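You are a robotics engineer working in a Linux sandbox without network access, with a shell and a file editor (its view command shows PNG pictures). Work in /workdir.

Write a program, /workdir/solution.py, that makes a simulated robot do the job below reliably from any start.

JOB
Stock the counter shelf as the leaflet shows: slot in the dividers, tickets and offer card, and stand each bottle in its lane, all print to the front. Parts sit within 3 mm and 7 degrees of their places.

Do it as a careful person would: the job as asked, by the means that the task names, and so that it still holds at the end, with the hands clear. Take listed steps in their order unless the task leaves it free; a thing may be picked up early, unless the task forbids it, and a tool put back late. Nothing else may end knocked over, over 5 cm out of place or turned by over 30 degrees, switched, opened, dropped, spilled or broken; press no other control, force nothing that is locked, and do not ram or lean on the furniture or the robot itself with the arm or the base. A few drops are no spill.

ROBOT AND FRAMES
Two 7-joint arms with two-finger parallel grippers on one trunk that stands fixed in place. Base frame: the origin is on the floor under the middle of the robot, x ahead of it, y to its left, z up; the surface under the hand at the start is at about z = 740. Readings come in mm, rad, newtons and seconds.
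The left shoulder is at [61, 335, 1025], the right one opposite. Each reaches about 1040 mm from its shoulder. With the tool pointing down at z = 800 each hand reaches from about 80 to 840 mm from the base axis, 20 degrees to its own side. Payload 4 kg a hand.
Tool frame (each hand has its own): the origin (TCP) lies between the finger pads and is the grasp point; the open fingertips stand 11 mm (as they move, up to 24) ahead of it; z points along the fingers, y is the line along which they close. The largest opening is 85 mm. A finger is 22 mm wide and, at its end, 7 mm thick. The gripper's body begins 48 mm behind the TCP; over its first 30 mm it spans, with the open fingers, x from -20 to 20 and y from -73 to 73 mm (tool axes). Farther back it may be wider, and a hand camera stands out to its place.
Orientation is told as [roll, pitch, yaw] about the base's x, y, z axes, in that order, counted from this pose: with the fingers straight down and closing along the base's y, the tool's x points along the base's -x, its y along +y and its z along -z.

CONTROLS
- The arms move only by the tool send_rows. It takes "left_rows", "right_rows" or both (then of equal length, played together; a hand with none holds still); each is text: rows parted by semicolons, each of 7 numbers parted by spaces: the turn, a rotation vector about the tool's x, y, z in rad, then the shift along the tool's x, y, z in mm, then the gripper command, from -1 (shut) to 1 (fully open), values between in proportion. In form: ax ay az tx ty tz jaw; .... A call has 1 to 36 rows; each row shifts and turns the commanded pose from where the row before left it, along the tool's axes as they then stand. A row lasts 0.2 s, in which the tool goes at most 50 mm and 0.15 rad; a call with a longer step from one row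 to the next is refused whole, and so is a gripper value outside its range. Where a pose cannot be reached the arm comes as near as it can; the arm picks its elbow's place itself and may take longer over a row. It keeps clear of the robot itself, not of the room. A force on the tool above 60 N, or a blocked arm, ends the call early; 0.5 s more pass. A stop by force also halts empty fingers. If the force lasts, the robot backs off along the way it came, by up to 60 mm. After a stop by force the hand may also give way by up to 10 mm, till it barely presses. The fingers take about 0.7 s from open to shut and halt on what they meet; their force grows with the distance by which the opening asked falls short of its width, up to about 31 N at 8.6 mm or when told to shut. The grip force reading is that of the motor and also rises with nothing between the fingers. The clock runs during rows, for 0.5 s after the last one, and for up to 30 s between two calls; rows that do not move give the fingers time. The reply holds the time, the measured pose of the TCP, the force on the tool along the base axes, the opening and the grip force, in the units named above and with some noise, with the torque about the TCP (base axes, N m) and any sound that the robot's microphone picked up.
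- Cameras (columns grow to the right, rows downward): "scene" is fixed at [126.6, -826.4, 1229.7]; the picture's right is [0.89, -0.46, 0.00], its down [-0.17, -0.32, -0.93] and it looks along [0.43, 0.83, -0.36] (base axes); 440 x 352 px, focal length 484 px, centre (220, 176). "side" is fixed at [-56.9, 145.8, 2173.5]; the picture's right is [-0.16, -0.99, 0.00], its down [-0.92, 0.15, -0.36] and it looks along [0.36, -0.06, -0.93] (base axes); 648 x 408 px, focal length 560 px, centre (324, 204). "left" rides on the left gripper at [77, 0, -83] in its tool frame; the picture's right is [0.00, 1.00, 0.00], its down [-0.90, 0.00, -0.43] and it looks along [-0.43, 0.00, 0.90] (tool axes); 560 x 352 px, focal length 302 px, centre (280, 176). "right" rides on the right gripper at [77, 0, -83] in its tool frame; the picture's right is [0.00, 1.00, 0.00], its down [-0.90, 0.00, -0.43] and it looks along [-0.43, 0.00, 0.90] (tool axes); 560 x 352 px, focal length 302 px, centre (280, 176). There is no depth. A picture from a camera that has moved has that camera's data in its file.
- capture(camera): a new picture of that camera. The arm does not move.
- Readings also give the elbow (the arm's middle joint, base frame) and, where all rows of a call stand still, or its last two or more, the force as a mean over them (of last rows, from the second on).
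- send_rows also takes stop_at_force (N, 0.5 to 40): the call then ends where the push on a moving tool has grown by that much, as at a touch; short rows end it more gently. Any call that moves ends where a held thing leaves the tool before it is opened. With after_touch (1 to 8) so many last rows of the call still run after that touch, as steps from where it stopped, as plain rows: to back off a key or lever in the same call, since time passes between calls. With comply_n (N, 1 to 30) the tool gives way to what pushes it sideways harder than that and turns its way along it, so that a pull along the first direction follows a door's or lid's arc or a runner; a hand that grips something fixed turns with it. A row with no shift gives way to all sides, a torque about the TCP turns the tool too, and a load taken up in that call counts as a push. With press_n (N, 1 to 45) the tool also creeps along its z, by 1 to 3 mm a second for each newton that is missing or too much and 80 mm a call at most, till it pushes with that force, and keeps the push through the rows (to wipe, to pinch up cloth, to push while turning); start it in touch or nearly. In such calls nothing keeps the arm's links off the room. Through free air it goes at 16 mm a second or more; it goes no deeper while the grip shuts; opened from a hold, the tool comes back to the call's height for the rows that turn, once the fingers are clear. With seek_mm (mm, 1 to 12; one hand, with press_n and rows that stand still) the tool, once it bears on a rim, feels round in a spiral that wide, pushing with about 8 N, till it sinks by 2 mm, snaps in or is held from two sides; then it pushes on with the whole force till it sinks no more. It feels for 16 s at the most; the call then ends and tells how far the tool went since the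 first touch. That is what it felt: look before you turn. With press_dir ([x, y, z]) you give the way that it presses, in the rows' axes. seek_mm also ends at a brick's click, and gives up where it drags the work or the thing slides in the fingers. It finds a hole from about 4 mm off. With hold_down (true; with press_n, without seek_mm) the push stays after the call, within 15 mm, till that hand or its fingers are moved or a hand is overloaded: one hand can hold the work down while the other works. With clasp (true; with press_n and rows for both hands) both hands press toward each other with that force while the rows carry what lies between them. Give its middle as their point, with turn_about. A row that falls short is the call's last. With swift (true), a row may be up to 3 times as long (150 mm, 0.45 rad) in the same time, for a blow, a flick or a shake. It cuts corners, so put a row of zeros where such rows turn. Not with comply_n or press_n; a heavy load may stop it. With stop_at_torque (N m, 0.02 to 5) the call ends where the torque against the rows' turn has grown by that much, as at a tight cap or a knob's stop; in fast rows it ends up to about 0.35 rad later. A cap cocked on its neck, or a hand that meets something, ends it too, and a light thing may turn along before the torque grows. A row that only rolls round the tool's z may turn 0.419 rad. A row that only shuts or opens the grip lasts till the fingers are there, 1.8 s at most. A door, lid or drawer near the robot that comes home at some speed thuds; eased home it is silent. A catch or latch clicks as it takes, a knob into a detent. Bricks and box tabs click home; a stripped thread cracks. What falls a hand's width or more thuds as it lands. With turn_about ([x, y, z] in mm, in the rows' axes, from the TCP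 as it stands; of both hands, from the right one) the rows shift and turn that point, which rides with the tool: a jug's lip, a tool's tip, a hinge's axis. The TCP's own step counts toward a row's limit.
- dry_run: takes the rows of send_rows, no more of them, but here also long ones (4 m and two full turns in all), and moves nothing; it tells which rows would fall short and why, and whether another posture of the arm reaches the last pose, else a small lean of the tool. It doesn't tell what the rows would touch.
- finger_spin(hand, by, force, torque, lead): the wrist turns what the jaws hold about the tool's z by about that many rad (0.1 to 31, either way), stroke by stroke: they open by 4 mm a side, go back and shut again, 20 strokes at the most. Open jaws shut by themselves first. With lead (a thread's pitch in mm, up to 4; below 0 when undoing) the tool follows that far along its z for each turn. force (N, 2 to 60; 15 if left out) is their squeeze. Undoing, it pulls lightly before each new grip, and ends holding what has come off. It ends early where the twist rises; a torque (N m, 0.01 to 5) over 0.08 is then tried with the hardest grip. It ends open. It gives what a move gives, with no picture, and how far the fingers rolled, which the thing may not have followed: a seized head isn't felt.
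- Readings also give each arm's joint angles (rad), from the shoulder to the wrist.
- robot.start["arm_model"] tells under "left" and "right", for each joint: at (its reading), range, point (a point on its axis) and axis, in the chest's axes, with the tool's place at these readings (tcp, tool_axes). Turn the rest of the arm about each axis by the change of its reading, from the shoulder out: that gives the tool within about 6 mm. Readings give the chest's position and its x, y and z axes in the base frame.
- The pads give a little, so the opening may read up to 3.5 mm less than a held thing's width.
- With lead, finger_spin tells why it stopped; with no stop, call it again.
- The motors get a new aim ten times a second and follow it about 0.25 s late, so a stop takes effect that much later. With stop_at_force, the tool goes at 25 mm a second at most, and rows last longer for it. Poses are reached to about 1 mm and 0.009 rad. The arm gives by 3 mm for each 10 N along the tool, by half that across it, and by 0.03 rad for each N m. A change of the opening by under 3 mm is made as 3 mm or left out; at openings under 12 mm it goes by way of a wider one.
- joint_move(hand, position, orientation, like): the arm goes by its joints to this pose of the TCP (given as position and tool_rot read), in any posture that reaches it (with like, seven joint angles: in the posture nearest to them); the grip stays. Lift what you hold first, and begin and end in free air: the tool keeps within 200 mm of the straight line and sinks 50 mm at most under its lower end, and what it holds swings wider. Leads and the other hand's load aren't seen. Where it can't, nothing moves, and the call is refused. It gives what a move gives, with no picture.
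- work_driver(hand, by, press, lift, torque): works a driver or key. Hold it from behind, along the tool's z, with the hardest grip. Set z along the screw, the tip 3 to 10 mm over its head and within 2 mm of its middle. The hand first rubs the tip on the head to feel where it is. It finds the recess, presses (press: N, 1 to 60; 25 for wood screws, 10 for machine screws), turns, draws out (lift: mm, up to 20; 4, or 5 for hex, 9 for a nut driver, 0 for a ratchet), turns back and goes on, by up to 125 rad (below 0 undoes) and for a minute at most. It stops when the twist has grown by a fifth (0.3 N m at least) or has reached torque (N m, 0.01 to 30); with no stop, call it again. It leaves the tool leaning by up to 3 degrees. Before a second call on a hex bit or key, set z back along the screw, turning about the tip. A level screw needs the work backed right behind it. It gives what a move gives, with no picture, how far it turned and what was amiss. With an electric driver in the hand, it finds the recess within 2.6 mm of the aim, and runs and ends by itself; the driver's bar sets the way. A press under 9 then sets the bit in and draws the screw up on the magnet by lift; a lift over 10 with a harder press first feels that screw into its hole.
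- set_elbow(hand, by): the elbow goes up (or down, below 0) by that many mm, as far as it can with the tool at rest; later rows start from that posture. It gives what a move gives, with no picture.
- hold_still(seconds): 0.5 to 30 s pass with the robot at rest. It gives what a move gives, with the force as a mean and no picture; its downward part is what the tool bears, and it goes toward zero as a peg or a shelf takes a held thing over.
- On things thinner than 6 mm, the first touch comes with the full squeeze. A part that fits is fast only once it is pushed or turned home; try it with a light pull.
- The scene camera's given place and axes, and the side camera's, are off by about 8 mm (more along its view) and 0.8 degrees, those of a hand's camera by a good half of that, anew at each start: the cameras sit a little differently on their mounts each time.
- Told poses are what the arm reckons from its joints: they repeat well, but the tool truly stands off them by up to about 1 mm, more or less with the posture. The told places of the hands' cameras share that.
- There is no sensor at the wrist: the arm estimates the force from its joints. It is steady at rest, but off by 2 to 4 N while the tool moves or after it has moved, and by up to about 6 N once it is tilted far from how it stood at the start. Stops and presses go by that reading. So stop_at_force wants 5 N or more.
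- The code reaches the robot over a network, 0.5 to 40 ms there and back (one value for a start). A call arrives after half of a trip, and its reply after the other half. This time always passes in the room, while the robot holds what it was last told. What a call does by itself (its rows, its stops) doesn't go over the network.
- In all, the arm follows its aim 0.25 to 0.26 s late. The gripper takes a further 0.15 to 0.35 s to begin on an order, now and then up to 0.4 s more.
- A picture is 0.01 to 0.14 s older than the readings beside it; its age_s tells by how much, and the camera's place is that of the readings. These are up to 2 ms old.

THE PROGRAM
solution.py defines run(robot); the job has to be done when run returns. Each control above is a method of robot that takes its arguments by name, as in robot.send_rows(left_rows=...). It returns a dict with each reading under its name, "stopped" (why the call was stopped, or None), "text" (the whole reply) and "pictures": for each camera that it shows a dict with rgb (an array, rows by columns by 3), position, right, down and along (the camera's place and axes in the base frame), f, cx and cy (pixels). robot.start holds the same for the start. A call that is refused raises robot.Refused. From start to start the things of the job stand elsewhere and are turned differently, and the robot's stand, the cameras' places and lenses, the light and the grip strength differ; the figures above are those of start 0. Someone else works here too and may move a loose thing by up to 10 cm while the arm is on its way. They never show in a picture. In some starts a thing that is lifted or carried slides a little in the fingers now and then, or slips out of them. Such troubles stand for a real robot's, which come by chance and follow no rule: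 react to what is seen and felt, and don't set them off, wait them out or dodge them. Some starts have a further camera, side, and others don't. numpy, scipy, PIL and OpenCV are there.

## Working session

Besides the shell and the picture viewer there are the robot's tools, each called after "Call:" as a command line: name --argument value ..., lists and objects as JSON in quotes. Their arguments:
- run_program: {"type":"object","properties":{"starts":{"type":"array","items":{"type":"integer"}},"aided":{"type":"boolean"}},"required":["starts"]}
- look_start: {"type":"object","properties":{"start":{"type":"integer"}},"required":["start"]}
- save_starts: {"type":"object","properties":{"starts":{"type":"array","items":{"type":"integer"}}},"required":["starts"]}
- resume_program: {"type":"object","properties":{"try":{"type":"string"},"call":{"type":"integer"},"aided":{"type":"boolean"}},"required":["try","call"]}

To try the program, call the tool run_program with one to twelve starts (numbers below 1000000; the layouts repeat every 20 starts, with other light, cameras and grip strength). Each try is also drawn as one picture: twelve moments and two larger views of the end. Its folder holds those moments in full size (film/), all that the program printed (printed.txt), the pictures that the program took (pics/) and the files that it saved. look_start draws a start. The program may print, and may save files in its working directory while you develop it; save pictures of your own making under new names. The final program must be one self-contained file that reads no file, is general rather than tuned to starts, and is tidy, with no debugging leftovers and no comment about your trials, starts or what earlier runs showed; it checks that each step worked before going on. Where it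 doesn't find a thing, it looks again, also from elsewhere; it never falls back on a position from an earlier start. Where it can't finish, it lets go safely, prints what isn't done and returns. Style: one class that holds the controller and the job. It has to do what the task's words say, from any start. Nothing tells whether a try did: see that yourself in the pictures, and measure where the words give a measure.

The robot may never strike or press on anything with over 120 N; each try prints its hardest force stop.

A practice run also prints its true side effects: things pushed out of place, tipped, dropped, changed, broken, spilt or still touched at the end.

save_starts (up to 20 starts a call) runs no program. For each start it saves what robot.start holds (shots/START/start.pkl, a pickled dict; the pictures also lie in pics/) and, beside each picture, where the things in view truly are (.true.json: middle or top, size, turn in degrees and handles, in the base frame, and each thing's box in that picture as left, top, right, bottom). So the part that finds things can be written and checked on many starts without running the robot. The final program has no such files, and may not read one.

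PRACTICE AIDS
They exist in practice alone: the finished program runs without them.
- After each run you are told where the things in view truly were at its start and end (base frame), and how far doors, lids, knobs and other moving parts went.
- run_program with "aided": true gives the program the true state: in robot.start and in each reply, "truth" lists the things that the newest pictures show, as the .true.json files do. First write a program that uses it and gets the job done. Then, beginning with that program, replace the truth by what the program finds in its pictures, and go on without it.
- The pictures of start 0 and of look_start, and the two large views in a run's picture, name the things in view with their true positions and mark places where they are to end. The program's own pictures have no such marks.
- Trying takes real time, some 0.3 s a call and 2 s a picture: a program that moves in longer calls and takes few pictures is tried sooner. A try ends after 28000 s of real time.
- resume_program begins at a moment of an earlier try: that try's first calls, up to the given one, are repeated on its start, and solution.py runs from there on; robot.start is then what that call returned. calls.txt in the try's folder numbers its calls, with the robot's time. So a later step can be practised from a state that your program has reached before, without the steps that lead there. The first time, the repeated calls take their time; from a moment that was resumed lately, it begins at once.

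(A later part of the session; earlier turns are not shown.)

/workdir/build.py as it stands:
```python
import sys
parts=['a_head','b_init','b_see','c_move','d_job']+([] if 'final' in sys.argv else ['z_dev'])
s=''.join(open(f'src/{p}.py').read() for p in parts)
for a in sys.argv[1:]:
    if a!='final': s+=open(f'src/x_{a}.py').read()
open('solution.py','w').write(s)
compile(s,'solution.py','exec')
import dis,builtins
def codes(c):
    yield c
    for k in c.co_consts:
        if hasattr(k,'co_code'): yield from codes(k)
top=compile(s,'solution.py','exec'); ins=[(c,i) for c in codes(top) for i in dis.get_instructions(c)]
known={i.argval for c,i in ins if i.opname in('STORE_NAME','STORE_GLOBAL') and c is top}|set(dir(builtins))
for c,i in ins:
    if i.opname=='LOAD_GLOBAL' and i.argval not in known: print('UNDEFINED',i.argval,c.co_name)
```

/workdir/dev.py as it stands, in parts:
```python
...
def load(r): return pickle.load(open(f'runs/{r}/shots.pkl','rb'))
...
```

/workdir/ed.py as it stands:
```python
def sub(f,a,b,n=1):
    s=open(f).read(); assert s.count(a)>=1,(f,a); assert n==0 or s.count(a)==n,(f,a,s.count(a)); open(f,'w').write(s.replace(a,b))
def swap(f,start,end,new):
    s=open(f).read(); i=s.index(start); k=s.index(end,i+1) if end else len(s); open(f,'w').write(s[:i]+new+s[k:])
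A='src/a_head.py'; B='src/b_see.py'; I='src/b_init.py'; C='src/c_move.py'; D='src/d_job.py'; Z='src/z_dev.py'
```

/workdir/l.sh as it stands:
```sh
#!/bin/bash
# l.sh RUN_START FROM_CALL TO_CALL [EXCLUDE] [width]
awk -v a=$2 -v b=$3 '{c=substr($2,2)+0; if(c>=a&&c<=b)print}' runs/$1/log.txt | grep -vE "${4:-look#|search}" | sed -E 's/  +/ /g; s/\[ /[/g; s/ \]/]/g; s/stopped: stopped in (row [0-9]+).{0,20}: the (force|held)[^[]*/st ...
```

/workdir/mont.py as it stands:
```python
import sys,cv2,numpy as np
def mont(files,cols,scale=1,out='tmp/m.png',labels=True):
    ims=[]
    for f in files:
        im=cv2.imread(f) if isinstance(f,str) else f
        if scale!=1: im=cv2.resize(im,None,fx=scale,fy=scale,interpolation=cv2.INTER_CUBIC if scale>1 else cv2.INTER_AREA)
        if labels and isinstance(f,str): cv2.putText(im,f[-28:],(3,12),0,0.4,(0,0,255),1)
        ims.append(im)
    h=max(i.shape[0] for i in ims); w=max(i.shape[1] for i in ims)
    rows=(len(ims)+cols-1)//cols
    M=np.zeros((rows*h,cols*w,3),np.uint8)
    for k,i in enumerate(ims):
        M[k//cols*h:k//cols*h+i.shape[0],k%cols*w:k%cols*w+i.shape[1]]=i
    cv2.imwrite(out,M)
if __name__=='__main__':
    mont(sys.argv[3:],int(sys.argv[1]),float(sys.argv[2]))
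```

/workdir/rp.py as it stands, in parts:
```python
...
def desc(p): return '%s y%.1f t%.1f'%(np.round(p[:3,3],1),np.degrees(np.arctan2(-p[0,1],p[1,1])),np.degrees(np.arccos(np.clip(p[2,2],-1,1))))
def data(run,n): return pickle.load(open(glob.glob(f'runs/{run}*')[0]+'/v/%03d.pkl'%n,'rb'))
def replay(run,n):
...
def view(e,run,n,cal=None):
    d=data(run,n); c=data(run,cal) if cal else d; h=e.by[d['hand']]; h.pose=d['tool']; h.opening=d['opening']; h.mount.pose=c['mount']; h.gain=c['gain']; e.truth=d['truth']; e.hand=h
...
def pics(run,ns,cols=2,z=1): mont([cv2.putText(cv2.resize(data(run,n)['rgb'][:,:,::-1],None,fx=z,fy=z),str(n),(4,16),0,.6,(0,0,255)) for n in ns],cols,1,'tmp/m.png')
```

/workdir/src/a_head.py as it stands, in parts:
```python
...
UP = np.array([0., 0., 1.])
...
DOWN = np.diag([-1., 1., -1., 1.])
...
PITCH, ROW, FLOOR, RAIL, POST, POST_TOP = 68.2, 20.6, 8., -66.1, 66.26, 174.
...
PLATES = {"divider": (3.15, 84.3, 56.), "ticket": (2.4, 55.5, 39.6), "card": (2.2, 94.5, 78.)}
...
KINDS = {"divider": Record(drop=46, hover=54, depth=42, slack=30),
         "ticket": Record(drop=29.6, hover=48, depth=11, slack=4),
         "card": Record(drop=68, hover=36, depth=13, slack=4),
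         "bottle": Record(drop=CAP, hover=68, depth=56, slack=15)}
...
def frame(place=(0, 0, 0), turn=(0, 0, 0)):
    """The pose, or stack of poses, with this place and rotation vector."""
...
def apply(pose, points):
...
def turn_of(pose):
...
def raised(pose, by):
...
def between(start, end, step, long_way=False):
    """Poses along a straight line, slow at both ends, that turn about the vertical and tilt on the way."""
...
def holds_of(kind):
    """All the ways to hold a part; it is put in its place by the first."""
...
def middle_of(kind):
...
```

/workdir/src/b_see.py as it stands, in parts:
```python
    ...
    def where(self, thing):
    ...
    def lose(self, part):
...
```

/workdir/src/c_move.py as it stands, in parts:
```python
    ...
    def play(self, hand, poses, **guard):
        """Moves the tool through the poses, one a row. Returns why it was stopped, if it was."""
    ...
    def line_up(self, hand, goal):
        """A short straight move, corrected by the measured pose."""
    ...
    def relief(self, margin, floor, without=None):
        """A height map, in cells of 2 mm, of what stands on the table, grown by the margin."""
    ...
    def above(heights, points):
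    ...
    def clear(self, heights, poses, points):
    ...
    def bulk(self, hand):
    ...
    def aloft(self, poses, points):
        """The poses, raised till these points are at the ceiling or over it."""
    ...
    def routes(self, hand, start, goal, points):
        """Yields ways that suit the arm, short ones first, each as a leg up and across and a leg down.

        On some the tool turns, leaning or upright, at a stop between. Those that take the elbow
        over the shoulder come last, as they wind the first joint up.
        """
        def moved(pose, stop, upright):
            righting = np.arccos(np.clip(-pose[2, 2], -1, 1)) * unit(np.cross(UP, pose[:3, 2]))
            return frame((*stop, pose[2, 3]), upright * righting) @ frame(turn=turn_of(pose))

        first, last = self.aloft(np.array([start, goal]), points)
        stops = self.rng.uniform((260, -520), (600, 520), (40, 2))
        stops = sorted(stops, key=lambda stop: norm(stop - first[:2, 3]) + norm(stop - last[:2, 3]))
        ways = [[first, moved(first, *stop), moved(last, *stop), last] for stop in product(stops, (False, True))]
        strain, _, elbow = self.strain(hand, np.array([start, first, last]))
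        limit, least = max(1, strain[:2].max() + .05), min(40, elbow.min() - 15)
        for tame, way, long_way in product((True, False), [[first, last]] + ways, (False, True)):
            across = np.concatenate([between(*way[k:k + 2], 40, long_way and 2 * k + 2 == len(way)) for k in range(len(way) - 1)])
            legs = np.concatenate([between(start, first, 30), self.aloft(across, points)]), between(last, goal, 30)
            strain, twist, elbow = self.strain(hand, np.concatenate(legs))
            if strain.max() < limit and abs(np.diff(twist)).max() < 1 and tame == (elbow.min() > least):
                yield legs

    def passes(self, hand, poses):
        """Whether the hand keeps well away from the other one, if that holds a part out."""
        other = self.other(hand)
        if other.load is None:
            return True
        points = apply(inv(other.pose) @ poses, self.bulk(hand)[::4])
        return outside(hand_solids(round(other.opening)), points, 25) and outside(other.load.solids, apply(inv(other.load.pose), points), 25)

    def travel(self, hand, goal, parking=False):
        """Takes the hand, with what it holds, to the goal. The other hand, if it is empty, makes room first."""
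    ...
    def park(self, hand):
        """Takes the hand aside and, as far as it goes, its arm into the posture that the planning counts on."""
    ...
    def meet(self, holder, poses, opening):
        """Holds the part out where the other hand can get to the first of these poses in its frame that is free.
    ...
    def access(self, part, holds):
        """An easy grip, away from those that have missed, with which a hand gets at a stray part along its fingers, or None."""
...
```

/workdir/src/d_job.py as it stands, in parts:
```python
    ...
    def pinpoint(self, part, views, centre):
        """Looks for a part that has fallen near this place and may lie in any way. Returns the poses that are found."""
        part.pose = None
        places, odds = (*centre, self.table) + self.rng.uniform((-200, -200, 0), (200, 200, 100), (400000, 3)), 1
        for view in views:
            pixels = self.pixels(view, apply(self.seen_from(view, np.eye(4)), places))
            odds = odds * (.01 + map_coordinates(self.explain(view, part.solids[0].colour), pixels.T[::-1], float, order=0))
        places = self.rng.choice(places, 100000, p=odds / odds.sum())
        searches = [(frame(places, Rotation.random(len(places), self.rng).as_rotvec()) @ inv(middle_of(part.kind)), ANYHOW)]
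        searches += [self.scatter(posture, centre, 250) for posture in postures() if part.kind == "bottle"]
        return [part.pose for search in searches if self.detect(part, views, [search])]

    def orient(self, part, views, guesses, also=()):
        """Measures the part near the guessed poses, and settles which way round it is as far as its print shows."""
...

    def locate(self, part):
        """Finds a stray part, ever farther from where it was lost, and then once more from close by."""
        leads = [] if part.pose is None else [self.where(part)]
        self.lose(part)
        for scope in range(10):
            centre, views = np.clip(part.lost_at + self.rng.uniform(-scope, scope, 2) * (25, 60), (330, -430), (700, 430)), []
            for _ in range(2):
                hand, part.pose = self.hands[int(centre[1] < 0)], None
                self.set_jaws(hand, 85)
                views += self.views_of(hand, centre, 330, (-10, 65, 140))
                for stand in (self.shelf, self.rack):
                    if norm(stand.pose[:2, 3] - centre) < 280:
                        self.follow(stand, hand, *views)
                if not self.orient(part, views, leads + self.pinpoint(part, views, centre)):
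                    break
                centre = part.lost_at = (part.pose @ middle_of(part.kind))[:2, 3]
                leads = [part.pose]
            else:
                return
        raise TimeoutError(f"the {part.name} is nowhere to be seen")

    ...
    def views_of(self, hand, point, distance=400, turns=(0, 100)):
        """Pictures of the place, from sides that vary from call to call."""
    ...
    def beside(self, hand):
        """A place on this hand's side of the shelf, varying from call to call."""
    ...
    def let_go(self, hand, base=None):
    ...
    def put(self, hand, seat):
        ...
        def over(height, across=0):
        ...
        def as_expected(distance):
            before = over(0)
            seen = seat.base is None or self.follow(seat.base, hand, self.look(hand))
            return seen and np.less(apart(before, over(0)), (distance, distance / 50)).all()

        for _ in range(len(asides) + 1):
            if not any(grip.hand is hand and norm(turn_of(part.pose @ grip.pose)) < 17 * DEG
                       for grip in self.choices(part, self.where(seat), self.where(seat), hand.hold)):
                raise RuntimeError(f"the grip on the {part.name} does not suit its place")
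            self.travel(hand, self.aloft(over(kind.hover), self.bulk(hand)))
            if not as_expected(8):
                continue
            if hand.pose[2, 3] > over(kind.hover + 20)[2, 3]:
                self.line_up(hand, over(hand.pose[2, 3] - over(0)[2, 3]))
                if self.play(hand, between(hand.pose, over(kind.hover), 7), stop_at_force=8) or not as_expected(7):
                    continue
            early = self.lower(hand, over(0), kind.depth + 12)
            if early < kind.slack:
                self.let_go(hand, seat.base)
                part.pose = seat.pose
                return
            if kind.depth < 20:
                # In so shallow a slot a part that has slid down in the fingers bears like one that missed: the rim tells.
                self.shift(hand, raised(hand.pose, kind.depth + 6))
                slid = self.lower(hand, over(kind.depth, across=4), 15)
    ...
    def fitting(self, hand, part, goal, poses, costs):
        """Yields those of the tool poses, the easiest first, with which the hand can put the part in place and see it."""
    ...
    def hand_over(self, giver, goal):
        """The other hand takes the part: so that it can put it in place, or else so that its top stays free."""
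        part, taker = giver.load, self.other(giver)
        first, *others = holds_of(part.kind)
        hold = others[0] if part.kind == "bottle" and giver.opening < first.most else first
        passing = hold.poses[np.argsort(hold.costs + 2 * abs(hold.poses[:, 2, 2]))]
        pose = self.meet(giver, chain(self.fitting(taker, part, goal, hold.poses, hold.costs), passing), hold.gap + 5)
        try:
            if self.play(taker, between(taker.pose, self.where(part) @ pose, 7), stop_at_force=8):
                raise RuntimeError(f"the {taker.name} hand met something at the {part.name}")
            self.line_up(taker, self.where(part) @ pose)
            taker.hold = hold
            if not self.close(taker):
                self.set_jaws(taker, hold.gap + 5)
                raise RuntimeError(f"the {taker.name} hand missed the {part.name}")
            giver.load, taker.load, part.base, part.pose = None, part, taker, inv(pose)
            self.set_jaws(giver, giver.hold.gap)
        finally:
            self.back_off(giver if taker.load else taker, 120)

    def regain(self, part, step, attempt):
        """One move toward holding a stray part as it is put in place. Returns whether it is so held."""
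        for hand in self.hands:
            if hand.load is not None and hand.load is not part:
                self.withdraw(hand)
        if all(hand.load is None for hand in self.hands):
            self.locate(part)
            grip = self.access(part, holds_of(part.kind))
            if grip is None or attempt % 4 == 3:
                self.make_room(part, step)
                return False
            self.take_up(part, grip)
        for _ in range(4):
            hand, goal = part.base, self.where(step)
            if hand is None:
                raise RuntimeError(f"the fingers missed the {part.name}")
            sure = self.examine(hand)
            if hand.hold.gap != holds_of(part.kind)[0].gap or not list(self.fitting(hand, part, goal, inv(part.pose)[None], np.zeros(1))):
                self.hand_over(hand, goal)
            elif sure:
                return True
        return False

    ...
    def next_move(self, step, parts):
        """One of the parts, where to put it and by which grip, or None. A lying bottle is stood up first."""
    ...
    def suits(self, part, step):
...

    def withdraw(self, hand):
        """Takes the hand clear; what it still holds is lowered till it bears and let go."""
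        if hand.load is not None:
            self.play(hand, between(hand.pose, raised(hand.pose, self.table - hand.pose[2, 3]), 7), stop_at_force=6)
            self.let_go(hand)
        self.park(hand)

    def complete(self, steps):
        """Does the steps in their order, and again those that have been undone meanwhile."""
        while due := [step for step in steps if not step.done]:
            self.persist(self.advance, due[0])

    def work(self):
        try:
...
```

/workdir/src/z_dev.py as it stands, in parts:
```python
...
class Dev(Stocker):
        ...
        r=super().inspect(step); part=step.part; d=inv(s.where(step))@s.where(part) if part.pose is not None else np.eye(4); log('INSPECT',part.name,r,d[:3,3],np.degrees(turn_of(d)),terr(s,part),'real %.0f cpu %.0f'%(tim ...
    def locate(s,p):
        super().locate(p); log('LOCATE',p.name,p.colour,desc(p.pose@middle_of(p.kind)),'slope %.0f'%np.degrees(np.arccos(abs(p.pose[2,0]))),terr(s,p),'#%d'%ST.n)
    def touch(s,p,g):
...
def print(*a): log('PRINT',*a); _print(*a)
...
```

```bash
cd /workdir && ./l.sh 043_start104 811 850 "search|fit [bgyr]" 135 | head -30; grep -vE "look#|search|  fit [^s]|stopped|held w|SOUND|DRY|HANDED|EXAMINE" runs/043_start104/log.txt | sed -E 's/  +/ /g; s/real.*//; s/grip.*//' | awk '/TAKEN .25.2/{f=1} f' | cut -c1-150 | head -40
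```

```text
c811 SOUND ['heard: thud']
c811 DROP blue bottle 0 11 [452. -340.3 1082.6] y66.4 t157.5
c811 PRINT Setback: dropped
c816 look#108 right [412. -240.8 1018.1] y-65.3 t0.2 w 39.5 q [-0.2 0.2 -0.5 1.8 0.1 1.2 1.6] model 1.5 s0.00
c819 look#109 right [543.6 -303.4 1017.9] y-165.0 t0.2 w 39.5 q [-0. 0.4 -0.1 1.4 0. 1.3 0.2] model 0.0 s0.07
c819 INSPECT blue bottle 0 False [0. 0. 0.] [0. 0. 0.] real 3407 cpu 166
c823 look#110 right [418.3 -272.1 955.2] y-59.2 t0.3 w 85.0 q [-0.3 0.3 -0.6 1.9 0.2 1. 1.8] model 1.7 s0.05
c826 look#111 right [495.7 -279.7 955.2] y-133.8 t0.3 w 85.0 q [-0.1 0.4 -0.2 1.7 0.1 1.1 0.6] model 0.5 s0.00
c829 look#112 right [508.5 -358.2 955.9] y151.3 t0.3 w 85.0 q [0. 0.4 0.1 1.6 -0. 1.1 -0.4] model -0.7 s0.00
c832 look#113 right [479. -260.2 955.4] y-55.6 t0.2 w 85.0 q [-0.2 0.4 -0.6 1.7 0.2 1.1 1.8] model 1.8 s0.11
c835 look#114 right [557.9 -264.5 955.3] y-130.0 t0.4 w 85.0 q [-0. 0.5 -0.2 1.4 0.1 1.2 0.7] model 0.5 s0.00
c838 look#115 right [574.5 -340.4 955.5] y154.8 t0.3 w 85.0 q [0.1 0.6 0.1 1.4 -0.1 1.2 -0.4] model -0.6 s0.04
c838 LOCATE blue bottle 0 blue [515.9 -313.2 769.8] y-146.3 t81.4 slope 9 Terr [-0.7 -1. 1.] -0 tt81 #115
c843 look#116 right [568. -259.2 841.] y-148.8 t17.7 w 31.1 q [0.3 0.6 0. 1.8 0.4 0.5 -0.] model -0.4 s0.08
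c847 TOUCH right gap 31 tilt 17 at [0.2 -0.8 2.1] F [-0.8, 0.0, -1.2] Terr [-1. -1. 0.9] -0 tt81
c849 TAKEN (25.2, 33.9) 25.2 True
1543 c849 TAKEN (25.2, 33.9) 25.2 True
3417 c1601 PRINT Setback: the left hand finds no way
3854 c1787 PRINT Setback: the right hand finds no way
3860 c1793 PRINT Setback: the right hand finds no way
4911 c2223 PRINT Stopped, as there were too many setbacks. Not done: blue bottle, green bottle, yellow bottle, card.
4928 c2227 release [457.5 46.2 926.5] y-84.9 t7.6 F [-3.9, -0.1, 0.0] Terr [ 0.3 -0.7 -0.9] 0 tt8
4937 c2234 FINAL d1.5 d1.1 d1.1 d0.5 t1.2 t0.4 t2.1 t1.0 t0.9 b? b? b(0.4,-0.5|1) b(0.5,-1.5|0) b(13.2,-9.5|-17) b? b? b? b? b(18.0,-5.2|-22) c?
4937 c2234 END 
```

```bash
cd /workdir && ./l.sh 043_start107 300 430 "search|fit [sr]|DRY" 150 | sed -E 's/ w [0-9.]+ q.*//' | head -50
```

```text
c302 look#61 left [476.2 180.9 954.9] y-179.7 t0.2
c302 fit divider 3 429/504 b0.68 d [0.7 2.5 -6.] [-11.7 1.2 -1.] [414.1 180.1 794.6] y-8.8 t6.9 Terr [-0.1 -0.5 0.7] -180 tt173
c302 fit divider 3 435/505 b0.74 d [0.1 0.5 -2.9] [0.7 -0.6 -1.1] [414.1 180.2 794.5] y171.2 t7.0 Terr [-0. -0.4 0.7] 0 tt173
c302 fit divider 3 207/456 b0.03 d [-9.5 0.5 -1.3] [3.3 -8.1 -2.4] [548.5 58.2 766.1] y0.3 t90.7
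c302 fit divider 3 430/503 b0.69 d [-0.2 0. 0.1] [-0. -0.2 0.] [414.1 180.1 794.5] y-8.8 t6.9 Terr [-0.1 -0.5 0.7] -180 tt173
c302 fit divider 3 435/506 b0.73 d [0.2 -0.1 0.1] [0.1 0.2 0.] [414.1 180.2 794.5] y171.2 t7.0 Terr [-0. -0.4 0.7] 0 tt173
c302 fit divider 3 433/507 b0.72 d [-0. 0. -0.2] [-0.1 0.2 -0.] [409.8 180.8 758.8] y171.2 t173.1 Terr [-0.1 -0.5 0.7] 0 tt173
c302 fit divider 3 431/506 b0.75 d [0. -0. -0.1] [0.1 -0.2 0.] [409.8 180.8 758.8] y-8.8 t173.1 Terr [-0.1 -0.6 0.7] -180 tt173
c302 fit divider 3 430/502 b0.71 d [-0. -0. -0.] [-0. 0. -0.] [414.1 180.1 794.5] y-8.8 t6.9 Terr [-0.1 -0.5 0.7] -180 tt173
c302 fit divider 3 435/506 b0.73 d [-0. -0.1 -0.] [0.1 -0. -0.] [414.1 180.2 794.5] y171.2 t7.0 Terr [-0. -0.4 0.7] 0 tt173
c302 fit divider 3 434/507 b0.72 d [-0. 0.1 -0.] [-0.2 -0. 0.] [409.8 180.8 758.8] y171.2 t173.1 Terr [-0.1 -0.5 0.7] 0 tt173
c302 fit divider 3 431/506 b0.75 d [0. -0.1 -0.] [0.1 0. 0.] [409.8 180.8 758.8] y-8.8 t173.1 Terr [-0.1 -0.6 0.7] -180 tt173
c302 LOCATE divider 3 None [411.9 180.5 776.7] y-8.8 t6.9 slope 83 Terr [-0.1 -0.5 0.7] -180 tt173 #61
c307 look#62 left [422.9 194.4 855.1] y81.5 t7.2
c307 fit divider 3 155/157 b0.94 d [-0.2 -0.1 0.] [-0. -0. -0.] Terr [-0.3 -0.6 0.7] -180 tt173
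c311 TOUCH left gap 15 tilt 7 at [0.3 -0.4 2.9] F [-0.5, -2.8, 2.7] Terr [-0.3 -0.6 0.7] -180 tt173
c313 TAKEN (2.8, 17.7) 2.8 True
c318 look#63 right [530. -183.9 1055.] y112.0 t62.0
c319 look#64 left [524.1 -36.3 1025.3] y-167.9 t36.2
c319 fit divider 3 227/273 b0.78 d [0.1 -0.3 -2.] [0.1 -0.4 -0.8] [542.9 -40. 1014.7] y106.8 t36.0 Terr [0.8 -1.4 -0.9] 180 tt144
c319 fit divider 3 228/273 b0.79 d [0.1 -4.8 3.7] [-19.9 -0.5 -0.8] [543. -40.3 1014.3] y106.8 t36.0 Terr [0.9 -1.7 -1.3] 180 tt144
c319 fit divider 3 225/271 b0.80 d [0.2 5.8 -5.9] [20. -0.3 -0.8] [542.9 -39.8 1015.] y106.8 t36.0 Terr [0.8 -1.1 -0.5] 180 tt144
c319 fit divider 3 163/278 b0.75 d [-0.2 1.1 0.2] [-0.1 -0.8 -0.9] [544.3 -45.9 1006.8] y106.8 t35.6 Terr [2.3 -7.1 -8.9] 180 tt144
c319 fit divider 3 108/256 b0.16 d [-0.6 -5.7 0.7] [-4.1 -1.4 0.1] [547. -48.9 1002.4] y98.3 t34.5 Terr [0. -11.1 -13.4] 171 tt144
c319 fit divider 3 139/293 b0.25 d [0. 4.5 -0.8] [6.3 -0.4 -0.6] [544.2 -43.6 1009.6] y115.4 t40.9 Terr [6. -3.4 -5.] -172 tt144
c319 fit divider 3 118/269 b0.48 d [-0.7 -3. 3.3] [7.6 -1.7 0.1] [550.7 -49.8 1000.4] y103.2 t33.7 Terr [6.2 -11.4 -15.6] 176 tt144
c319 fit divider 3 100/274 b0.35 d [-0.8 -7.6 1.8] [4.7 -1.6 0.4] [552.2 -54.5 993.5] y93.5 t36.7 Terr [2.5 -17. -22.] 166 tt144
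c319 fit divider 3 140/310 b0.24 d [0. 3.8 5.4] [-5.1 -0.3 -0.6] [544.4 -47.1 1004.6] y123.2 t47.4 Terr [9. -5.4 -8.6] -164 tt144
c319 fit divider 3 117/325 b0.12 d [0.5 0.3 4.2] [1.7 0.5 -0.4] [546.4 -42.3 1009.8] y134.0 t56.9 Terr [13.9 1.4 -1.] -153 tt144
c319 fit divider 3 133/296 b0.47 d [0.7 7.8 -1.5] [-16.2 0.8 -0.] [546.7 -44.3 1006.8] y-175.9 t86.6 Terr [17.5 6.4 4.7] -103 tt144
c319 fit divider 3 230/271 b0.80 d [-0. -0. -0.2] [0. -0. 0.] [543. -40.2 1014.5] y106.8 t36.0 Terr [0.9 -1.5 -1.1] 180 tt144
c319 fit divider 3 228/274 b0.78 d [0. 0. -0.2] [-0. 0. 0.] [543. -40.1 1014.5] y-73.2 t36.0 Terr [0.9 -1.5 -1.] -0 tt144
c319 fit divider 3 229/271 b0.79 d [-0. -0. 0.3] [0. 0. -0.] [552.8 -58.9 985.3] y-73.2 t144.0 Terr [0.9 -1.6 -1.1] -0 tt144
c319 fit divider 3 233/276 b0.81 d [0. 0.1 0.4] [-0. -0. -0.] [552.8 -59. 985.2] y106.8 t144.1 Terr [0.9 -1.6 -1.2] 180 tt144
c319 fit divider 3 231/271 b0.81 d [0.1 -0.3 -2.3] [0.1 -0.4 -0.9] [543. -40.2 1014.4] y106.7 t35.9 Terr [0.9 -1.5 -1.1] 180 tt144
c319 fit divider 3 227/271 b0.79 d [-0.1 0.3 -2.1] [-0.1 0.4 -0.8] [543. -40.1 1014.6] y-73.2 t35.9 Terr [0.8 -1.5 -1.] -0 tt144
c319 fit divider 3 230/272 b0.81 d [0.4 0.2 2.3] [0.1 0.4 0.9] [552.8 -58.9 985.3] y-73.3 t144.1 Terr [0.9 -1.5 -1.2] -0 tt144
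c319 fit divider 3 230/273 b0.80 d [-0.4 -0.2 2.1] [-0.1 -0.4 0.8] [552.7 -58.8 985.4] y106.8 t144.1 Terr [0.9 -1.5 -1.] 180 tt144
c319 EXAMINE left 2.8 True [0.2 -0.3 -2.2] [0.1 -0.1 -0.2] Terr [0.9 -1.6 -1.1] -180 tt144 #64
c335 HANDED right 2.8 [0. -47.9 -18.] y90.0 t90.0
c346 look#65 left [412.2 123.3 1051.9] y-97.2 t74.0
c347 look#66 right [393. -34.2 1079.1] y-5.6 t25.6
c347 fit divider 3 185/206 b0.84 d [0.4 1.5 1.8] [-0.6 0.6 0.2] [428.1 -24.8 1040.1] y-49.6 t73.8 Terr [0.2 -0.3 0.1] -180 tt106
c347 fit divider 3 119/208 b0.10 d [0.5 -3. 1.1] [-0.5 0.9 0.4] [429.9 -22.9 1033.1] y-49.4 t73.9 Terr [2. 1.8 -6.8] -179 tt106
c347 fit divider 3 85/186 b0.09 d [0.5 -4.4 0.6] [-0.5 1. 0.1] [433.1 -19.9 1023.4] y-50.0 t73.9 Terr [5.2 4.8 -16.6] -180 tt106
c347 fit divider 3 121/221 b0.10 d [1.6 0.6 -10.] [-20.4 3.3 -2.9] [437.9 -22.2 1025.3] y-53.8 t74.7 Terr [10.1 3.3 -14.5] 176 tt106
c347 fit divider 3 54/138 b0.41 d [-4.7 2.8 5.2] [-12.2 -1. -13.1] [447.4 -37.4 1087.3] y-106.7 t19.5
c347 fit divider 3 185/206 b0.85 d [0.1 -0.1 -0.] [0. 0.2 0.] [428. -25. 1040.2] y-49.6 t73.9 Terr [0.1 -0.3 0.2] -180 tt106
c347 fit divider 3 187/208 b0.84 d [-0.1 0. 0.] [0. -0.1 0.] [428.1 -24.9 1040.1] y130.5 t73.9 Terr [0.2 -0.3 0.1] 1 tt106
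c347 fit divider 3 189/209 b0.84 d [-0. 0. -0.] [-0. -0.2 -0.] [394.2 -17.7 1030.1] y130.5 t106.1 Terr [0.2 -0.3 0.1] 0 tt106
```

```bash
cd /workdir && ./l.sh 043_start107 347 440 "search|fit [sr]|DRY|look|fit div" 130 | head -14; ./l.sh 043_start107 375 520 "search|fit [sr]|DRY" 150 | grep -E "fit div|look" | sed -E 's/ w [0-9.]+ q.*//; s/ d \[[^]]*\] \[[^]]*\]//' | awk '/look/{l=$2" "$4$5; next} {split($5,a,"/"); if(a[1]>b[$1]){b[$1]=a[1]; s[$1]=l" "$0}} END{for(k in s)print s[k]}' | sort -t'#' -k2n | cut -c1-150
```

```text
c347 EXAMINE right 2.8 True [-0. 1.2 1.7] [179.5 0. -0.] Terr [0.1 -0.2 0.2] 0 tt106 #66
c362 HANDED left 2.8 [-0. 0. 16.7] y-90.0 t0.0
c374 EXAMINE left 2.8 True [0. -4.8 -1.7] [-0.1 -0. -0.] Terr [3.7 0.3 -0.8] 0 tt63 #68
c396 stop row 12 force [2.8, 85.2] [[542.9, 87.3, 828.7]]
c396 LOWER 15.7 Terr [5.4 -0.5 -0.7] 1 tt3
c396 release [-0.2 33.8 69.7] y90.4 t0.4 F [1.1, -1.6, 2.0] Terr [5.4 -0.5 -0.7] 1 tt3
c413 INSPECT divider 3 False [0. 0. 0.] [0. 0. 0.] real 2640 cpu 213
look#74 [548.1178.4 c410 fit divider 3 23/103 b0.34 Terr [2.2 -1.1 -8.1] 0 tt14
look#75 [566.961.1 c413 fit divider 3 58/207 b0.42 [547.2 88.2 795.5] y90.3 t0.6 Terr [2.2 -0.6 -7.5] 0 tt14
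look#87 [583.448.4 c452 fit divider 3 129/317 b0.24 [544.6 127.5 754.9] y-98.0 t101.0 Terr [-2.8 21. -26.6] 172 tt14
look#96 [658.6279.5 c480 fit divider 3 56/104 b0.09 [611.1 127.1 745.] y-179.8 t78.7
look#105 [502.9375.6 c513 fit divider 3 73/185 b0.19 [277.2 450.6 780.4] y-90.3 t90.3
```

```bash
cd /workdir && export OMP_NUM_THREADS=1 OPENBLAS_NUM_THREADS=1 && rm -rf src_old043 && cp -r src src_old043 && cat > /tmp/e.py <<'E'
from ed import *
sub(D,'''        passing = hold.poses[np.argsort(hold.costs + 2 * abs(hold.poses[:, 2, 2]))]
        pose = self.meet(giver, chain(self.fitting(taker, part, goal, hold.poses, hold.costs), passing), hold.gap + 5)
''','''        final = self.fitting(taker, part, goal, hold.poses, hold.costs) if hold is first else ()
        passing = hold.poses[np.argsort(hold.costs + 2 * abs(hold.poses[:, 2, 2]) + self.rng.uniform(0, .2, len(hold.costs)))]
        pose = self.meet(giver, chain(final, passing), hold.gap + 5)
''')
swap(C,'''        On some the tool turns, leaning''','''        def moved(''','''        On some the tool turns, leaning or upright, at a stop between. Those that take the elbow over the shoulder
        come last, as they wind the first joint up. A flat part goes straight across as low as there is room for it.
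        """
''')
swap(C,'''        for tame, way, long_way in product(''','''    def passes(''','''        heights, flat = self.relief(16, 35) + 14, hand.load is not None and hand.load.kind in PLATES
        dips = np.arange(flat * min((first - start)[2, 3], (last - goal)[2, 3]), 0, -6)
        for tame, way, long_way in product((True, False), [[first, last]] + ways, (False, True)):
            across = self.aloft(np.concatenate([between(*way[k:k + 2], 40, long_way and 2 * k + 2 == len(way))
                                                for k in range(len(way) - 1)]), points)
            for dip in (*dips, 0) if len(way) == 2 else (0,):
                level = raised(across, -dip)
                legs = np.concatenate([between(start, raised(first, -dip), 30), level]), between(level[-1], goal, 30)
                strain, twist, elbow = self.strain(hand, np.concatenate(legs))
                if (strain.max() < limit and abs(np.diff(twist)).max() < 1 and tame == (elbow.min() > least)
                        and (dip == 0 or self.clear(heights, level, points))):
                    yield legs
                    break

''')
sub(D,'''            self.travel(hand, self.aloft(over(kind.hover), self.bulk(hand)))
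''','''            self.travel(hand, over(kind.hover + 22) if part.kind in PLATES else self.aloft(over(0), self.bulk(hand)))
''')
sub(D,'''            if hand.pose[2, 3] > over(kind.hover + 20)[2, 3]:
                self.line_up(hand, over(hand.pose[2, 3] - over(0)[2, 3]))
                if self.play(hand, between(hand.pose, over(kind.hover), 7), stop_at_force=8) or not as_expected(7):
                    continue
''','''            self.line_up(hand, over(hand.pose[2, 3] - over(0)[2, 3]))
            if self.play(hand, between(hand.pose, over(kind.hover), 7), stop_at_force=8) or not as_expected(7):
                continue
''')
swap(D,"    def withdraw(","    def complete(",'''    def withdraw(self, hand):
        """Takes the hand clear. What it still holds is lowered on a free spot beside the shelf till it bears, and let go."""
        self.park(hand)
        if hand.load is not None:
            heights, points = self.relief(10, -300), self.bulk(hand)
            spots = [frame((*self.beside(hand), self.table), turn_of(hand.pose)) for _ in range(40)]
            spot = max(spots, key=lambda spot: self.above(heights, apply(spot, points)).sum())
            self.travel(hand, self.aloft(spot, points))
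            self.play(hand, between(hand.pose, spot, 7), stop_at_force=6)
            self.let_go(hand)
            self.park(hand)

''')
E
PYTHONPATH=. python /tmp/e.py; grep -n "lost_at" src/[b-d]*.py | cut -c1-170; sed -n '/^def between/,/^    return/p' src/a_head.py | grep count; ls runs/043_start108/v | tail -1; grep -n "look#" runs/043_start108/log.txt | awk '$2>="c1080" && length($2)==5' | sed -E 's/  +/ /g; s/ w [0-9.]+ q.*//' | head -12
```

```text
src/b_see.py:6:                       origin=None, lost_at=np.array([500., 0.]), proof=0., misses=[])
src/b_see.py:19:            part.lost_at = (self.where(part) @ middle_of(part.kind))[:2, 3]
src/d_job.py:67:            centre, views = np.clip(part.lost_at + self.rng.uniform(-scope, scope, 2) * (25, 60), (330, -430), (700, 430)), []
src/d_job.py:77:                centre = part.lost_at = (part.pose @ middle_of(part.kind))[:2, 3]
src/d_job.py:128:                bottle.pose, bottle.lost_at = None, point
src/d_job.py:358:        point = part.lost_at
src/d_job.py:365:        part.lost_at = point
    count = int(np.ceil(1.5 * max(norm(shift), 320 * np.hypot(spin, norm(tilt))) / step + 1e-6))
    progress = np.arange(1, count + 1)[:, None] / count
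184.pkl
687:1997 c1084 look#152 right [ 585.9 -23.9 1062.2] y-4.5 t17.4
690:2009 c1088 look#153 right [ 600.1 -43.6 1065.1] y176.1 t17.0
693:2018 c1091 look#154 right [ 587. -26.8 1061.7] y-37.8 t16.9
697:2026 c1095 look#155 right [550.9 6.8 954.9] y-27.6 t0.3
698:2031 c1098 look#156 right [608.1 -24.2 965.1] y-117.6 t16.9
699:2035 c1101 look#157 right [616. -72.5 959.4] y168.2 t17.4
704:2052 c1105 look#158 right [567.1 -41.7 954.5] y-22.5 t0.5
705:2056 c1108 look#159 right [583.3 -42.6 959.4] y-99.0 t17.7
706:2060 c1111 look#160 right [625.2 -66.4 964.6] y-172.8 t16.8
710:2081 c1118 look#161 left [546.9 18.2 955.3] y33.2 t0.1
711:2086 c1121 look#162 left [599.4 55.1 964.5] y122.8 t17.3
712:2090 c1124 look#163 left [598.7 52.7 964.5] y-162.2 t17.1
```

```bash
cd /workdir && export OMP_NUM_THREADS=1 OPENBLAS_NUM_THREADS=1 && python -c "
from rp import *
pics('043_start108',[152,155,156,157],2,.9)
print([x for x in data('043_start108',157)['truth'] if 'card' in x['name']])
"
```

```text
[{'name': 'special offer card', 'centre': [579.0, 21.0, 907.0], 'size': [95.0, 2.0, 78.0], 'yaw': -94.0, 'tilt': 78, 'foot_top_z': [898.0, 917.0]}]
```

View /workdir/tmp/m.png

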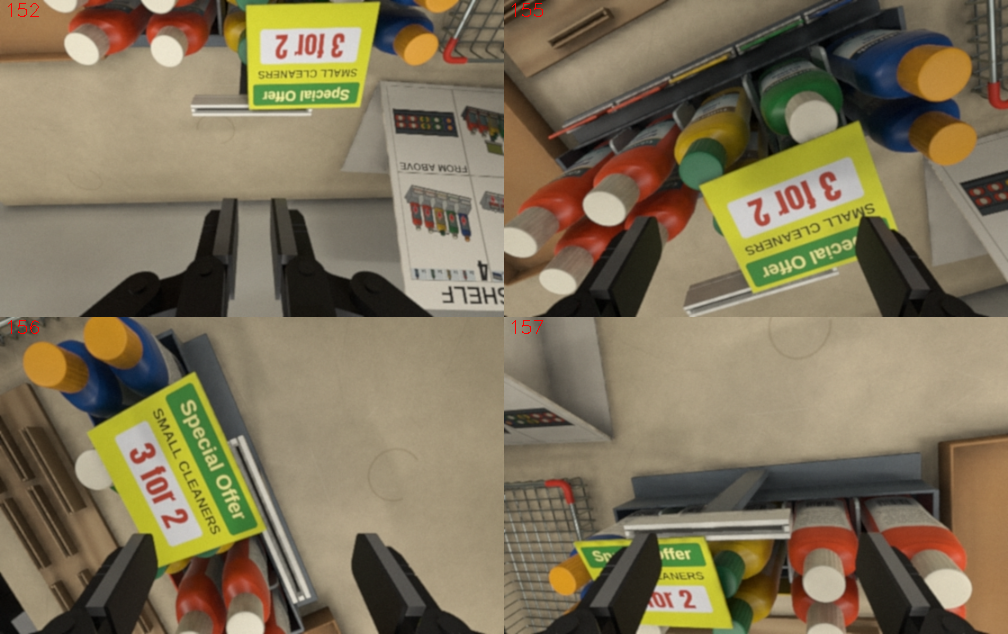

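```bash
cd /workdir && export OMP_NUM_THREADS=1 OPENBLAS_NUM_THREADS=1 && cat > /tmp/e.py <<'E'
from ed import *
sub(D,'''        part.pose = None
        places, odds = (*centre, self.table) + self.rng.uniform((-200, -200, 0), (200, 200, 100), (400000, 3)), 1
''','''        part.pose, top = None, POST_TOP if part.kind == "card" else 100  # the card may come to rest on the bottles
        places, odds = (*centre, self.table) + self.rng.uniform((-200, -200, 0), (200, 200, top), (400000, 3)), 1
''')
sub(D,'''    def locate(self, part):
        """Finds a stray part, ever farther from where it was lost, and then once more from close by."""
        leads = [] if part.pose is None else [self.where(part)]
        self.lose(part)
''','''    def locate(self, part, goal):
        """Finds a stray part, askew at its goal or ever farther from where it was lost, and then once more from close by."""
        leads = [] if part.pose is None else [self.where(part)]
        self.lose(part)
        if norm(goal[:2, 3] - part.lost_at) < 60:
            leads += [goal @ frame(8 * UP, (tilt, 0, 0)) for tilt in (-.25, 0, .25)]
''')
sub(D,"self.locate(part)","self.locate(part, self.where(step))")
sub(D,"views += self.views_of(hand, centre, 330, (-10, 65, 140))",'views += self.views_of(hand, centre, 380 if part.kind == "card" else 330, (-10, 65, 140))')
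sub(Z,"def locate(s,p):\n        super().locate(p)","def locate(s,p,g):\n        super().locate(p,g)")
E
PYTHONPATH=. python /tmp/e.py; cat > t44.py <<'E'
from rp import *
for run,ns,name,k in (('043_start108',(155,156,157),'card 0',-1),('043_start108',(158,159,160),'card 0',-1),('043_start107',(76,77,78),'divider 3',1),('043_start107',(79,80,81),'divider 3',1),('043_start107',(76,77,78),'divider 3',2)):
    e,v=replay(run,ns[-1]); vs=[view(e,run,n) for n in ns]; p=e.by[name]; goal=e.where(e.steps[k]); t=time.time()
    f=e.pinpoint(p,vs,goal[:2,3]); print(run,'pin',[desc(x@middle_of(p.kind)) for x in f])
    ok=e.orient(p,vs,[goal @ frame(8 * UP, (tilt, 0, 0)) for tilt in (-.25, 0, .25)]+f)
    print(' ',ok,ok and desc(p.pose@middle_of(p.kind)),'%.0fs'%(time.time()-t))
    if ok:
        g=e.access(p,holds_of(p.kind)); print('  grip',g and (g.hand.name,g.hold.gap,desc(p.pose@g.pose@DOWN)))
E
python t44.py
```

```text
043_start108 pin []
  False False 8s
043_start108 pin ['[578.6  20.6 907.2] y-3.6 t77.5']
  True [578.6  20.6 907.2] y-3.6 t77.5 10s
  grip ('left', 85.0, '[577.2  12.  909.5] y86.4 t20.5')
043_start107 pin []
  True [545.   87.8 785.7] y90.3 t13.6 5s
  grip ('left', 15, '[532.8  87.8 820.8] y-179.7 t16.4')
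043_start107 pin []
  True [545.   87.9 785.8] y90.3 t13.7 6s
  grip ('left', 15, '[534.   87.9 825.6] y-179.7 t16.3')
043_start107 pin []
  False False 5s
```

```bash
cd /workdir && export OMP_NUM_THREADS=1 OPENBLAS_NUM_THREADS=1 && cat src/x_plates.py; cat > t45.py <<'E'
from rp import *
for run in sorted(glob.glob('runs/04[23]_*')):
    e,v=replay(run[5:],11); o=[]; t=time.time()
    for st in e.steps[:9]:
        m=e.next_move(st,[p for p in e.things if e.suits(p,st)]); h=m.grip.hand; p=m.part
        h.pose=e.where(p)@m.grip.pose; h.opening=2.5; h.load,p.base,p.pose=p,h,inv(m.grip.pose)
        goal=raised(e.where(st)@m.grip.pose,KINDS[p.kind].hover+22)
        a,d=next(e.routes(h,h.pose,goal,e.bulk(h)))
        o.append('%.0f/%d'%(apply(a[-1],e.bulk(h))[:,2].min()-740,len(a)))
        h.load=None; p.base,p.pose=e.shelf,st.pose; st.part=p; st.done=True
    print(run[14:],*o,'%.0fs'%(time.time()-t))
E
python t45.py
```

```text
Dev.leaflet=lambda e:[s for s in Stocker.leaflet(e) if s.kind!='bottle']
Dev.review=lambda *a:True
100 186/31 186/31 186/31 126/28 90/41 186/50 186/45 186/45 186/45 1s
88 108/25 108/25 108/25 108/25 78/15 78/12 78/9 78/9 78/10 1s
89 108/25 108/63 108/25 108/25 90/17 108/14 78/9 78/8 78/10 1s
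90 108/25 108/25 108/25 108/25 108/18 108/14 78/10 78/8 78/9 1s
91 108/25 186/28 186/28 108/25 108/18 108/14 78/9 78/8 78/9 1s
92 108/27 186/64 138/28 108/27 108/16 78/11 78/8 78/9 78/11 1s
93 108/25 108/25 108/25 108/25 78/15 108/13 78/9 78/8 78/9 1s
94 108/27 108/61 108/27 108/27 78/15 108/13 78/9 78/9 78/11 1s
95 108/25 108/25 108/25 108/25 96/18 108/15 78/10 78/8 78/10 1s
96 108/26 108/62 108/62 108/26 108/17 78/12 78/9 78/9 78/11 1s
97 108/24 108/24 108/24 108/24 78/16 108/14 78/9 78/8 78/9 1s
98 108/25 108/63 108/25 108/25 108/18 108/14 78/10 78/8 78/9 1s
101 108/26 186/65 108/62 108/26 108/17 108/13 78/8 78/8 78/10 1s
102 108/26 108/62 108/62 108/26 96/17 96/13 78/9 78/9 78/10 1s
103 108/27 108/27 186/30 108/27 108/17 108/13 78/9 78/9 78/11 1s
104 108/27 108/62 108/27 108/27 108/19 108/15 78/10 78/8 78/10 1s
105 108/24 108/24 108/24 108/24 78/17 108/15 78/10 78/9 78/10 1s
106 108/24 108/64 108/24 108/24 90/18 108/15 78/10 78/9 78/10 1s
107 108/25 108/63 108/25 108/25 108/18 108/14 78/10 78/8 78/10 1s
108 108/25 108/25 108/25 108/25 78/15 78/12 78/9 78/9 78/10 1s
120 186/31 186/31 186/31 126/28 90/46 186/50 186/45 186/45 186/45 1s
99 108/24 108/64 108/24 108/24 78/16 108/14 78/9 78/9 78/10 1s
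```

```bash
cd /workdir && python build.py plates drop && grep -n "def locate" -A1 src/d_job.py src/z_dev.py | cut -c1-120
```

```text
src/d_job.py:62:    def locate(self, part, goal):
src/d_job.py-63-        """Finds a stray part, askew at its goal or ever farther from where it was lost, and then once m
--
src/z_dev.py:65:    def locate(s,p,g):
src/z_dev.py-66-        super().locate(p,g); log('LOCATE',p.name,p.colour,desc(p.pose@middle_of(p.kind)),'slope %.0f'%np
```

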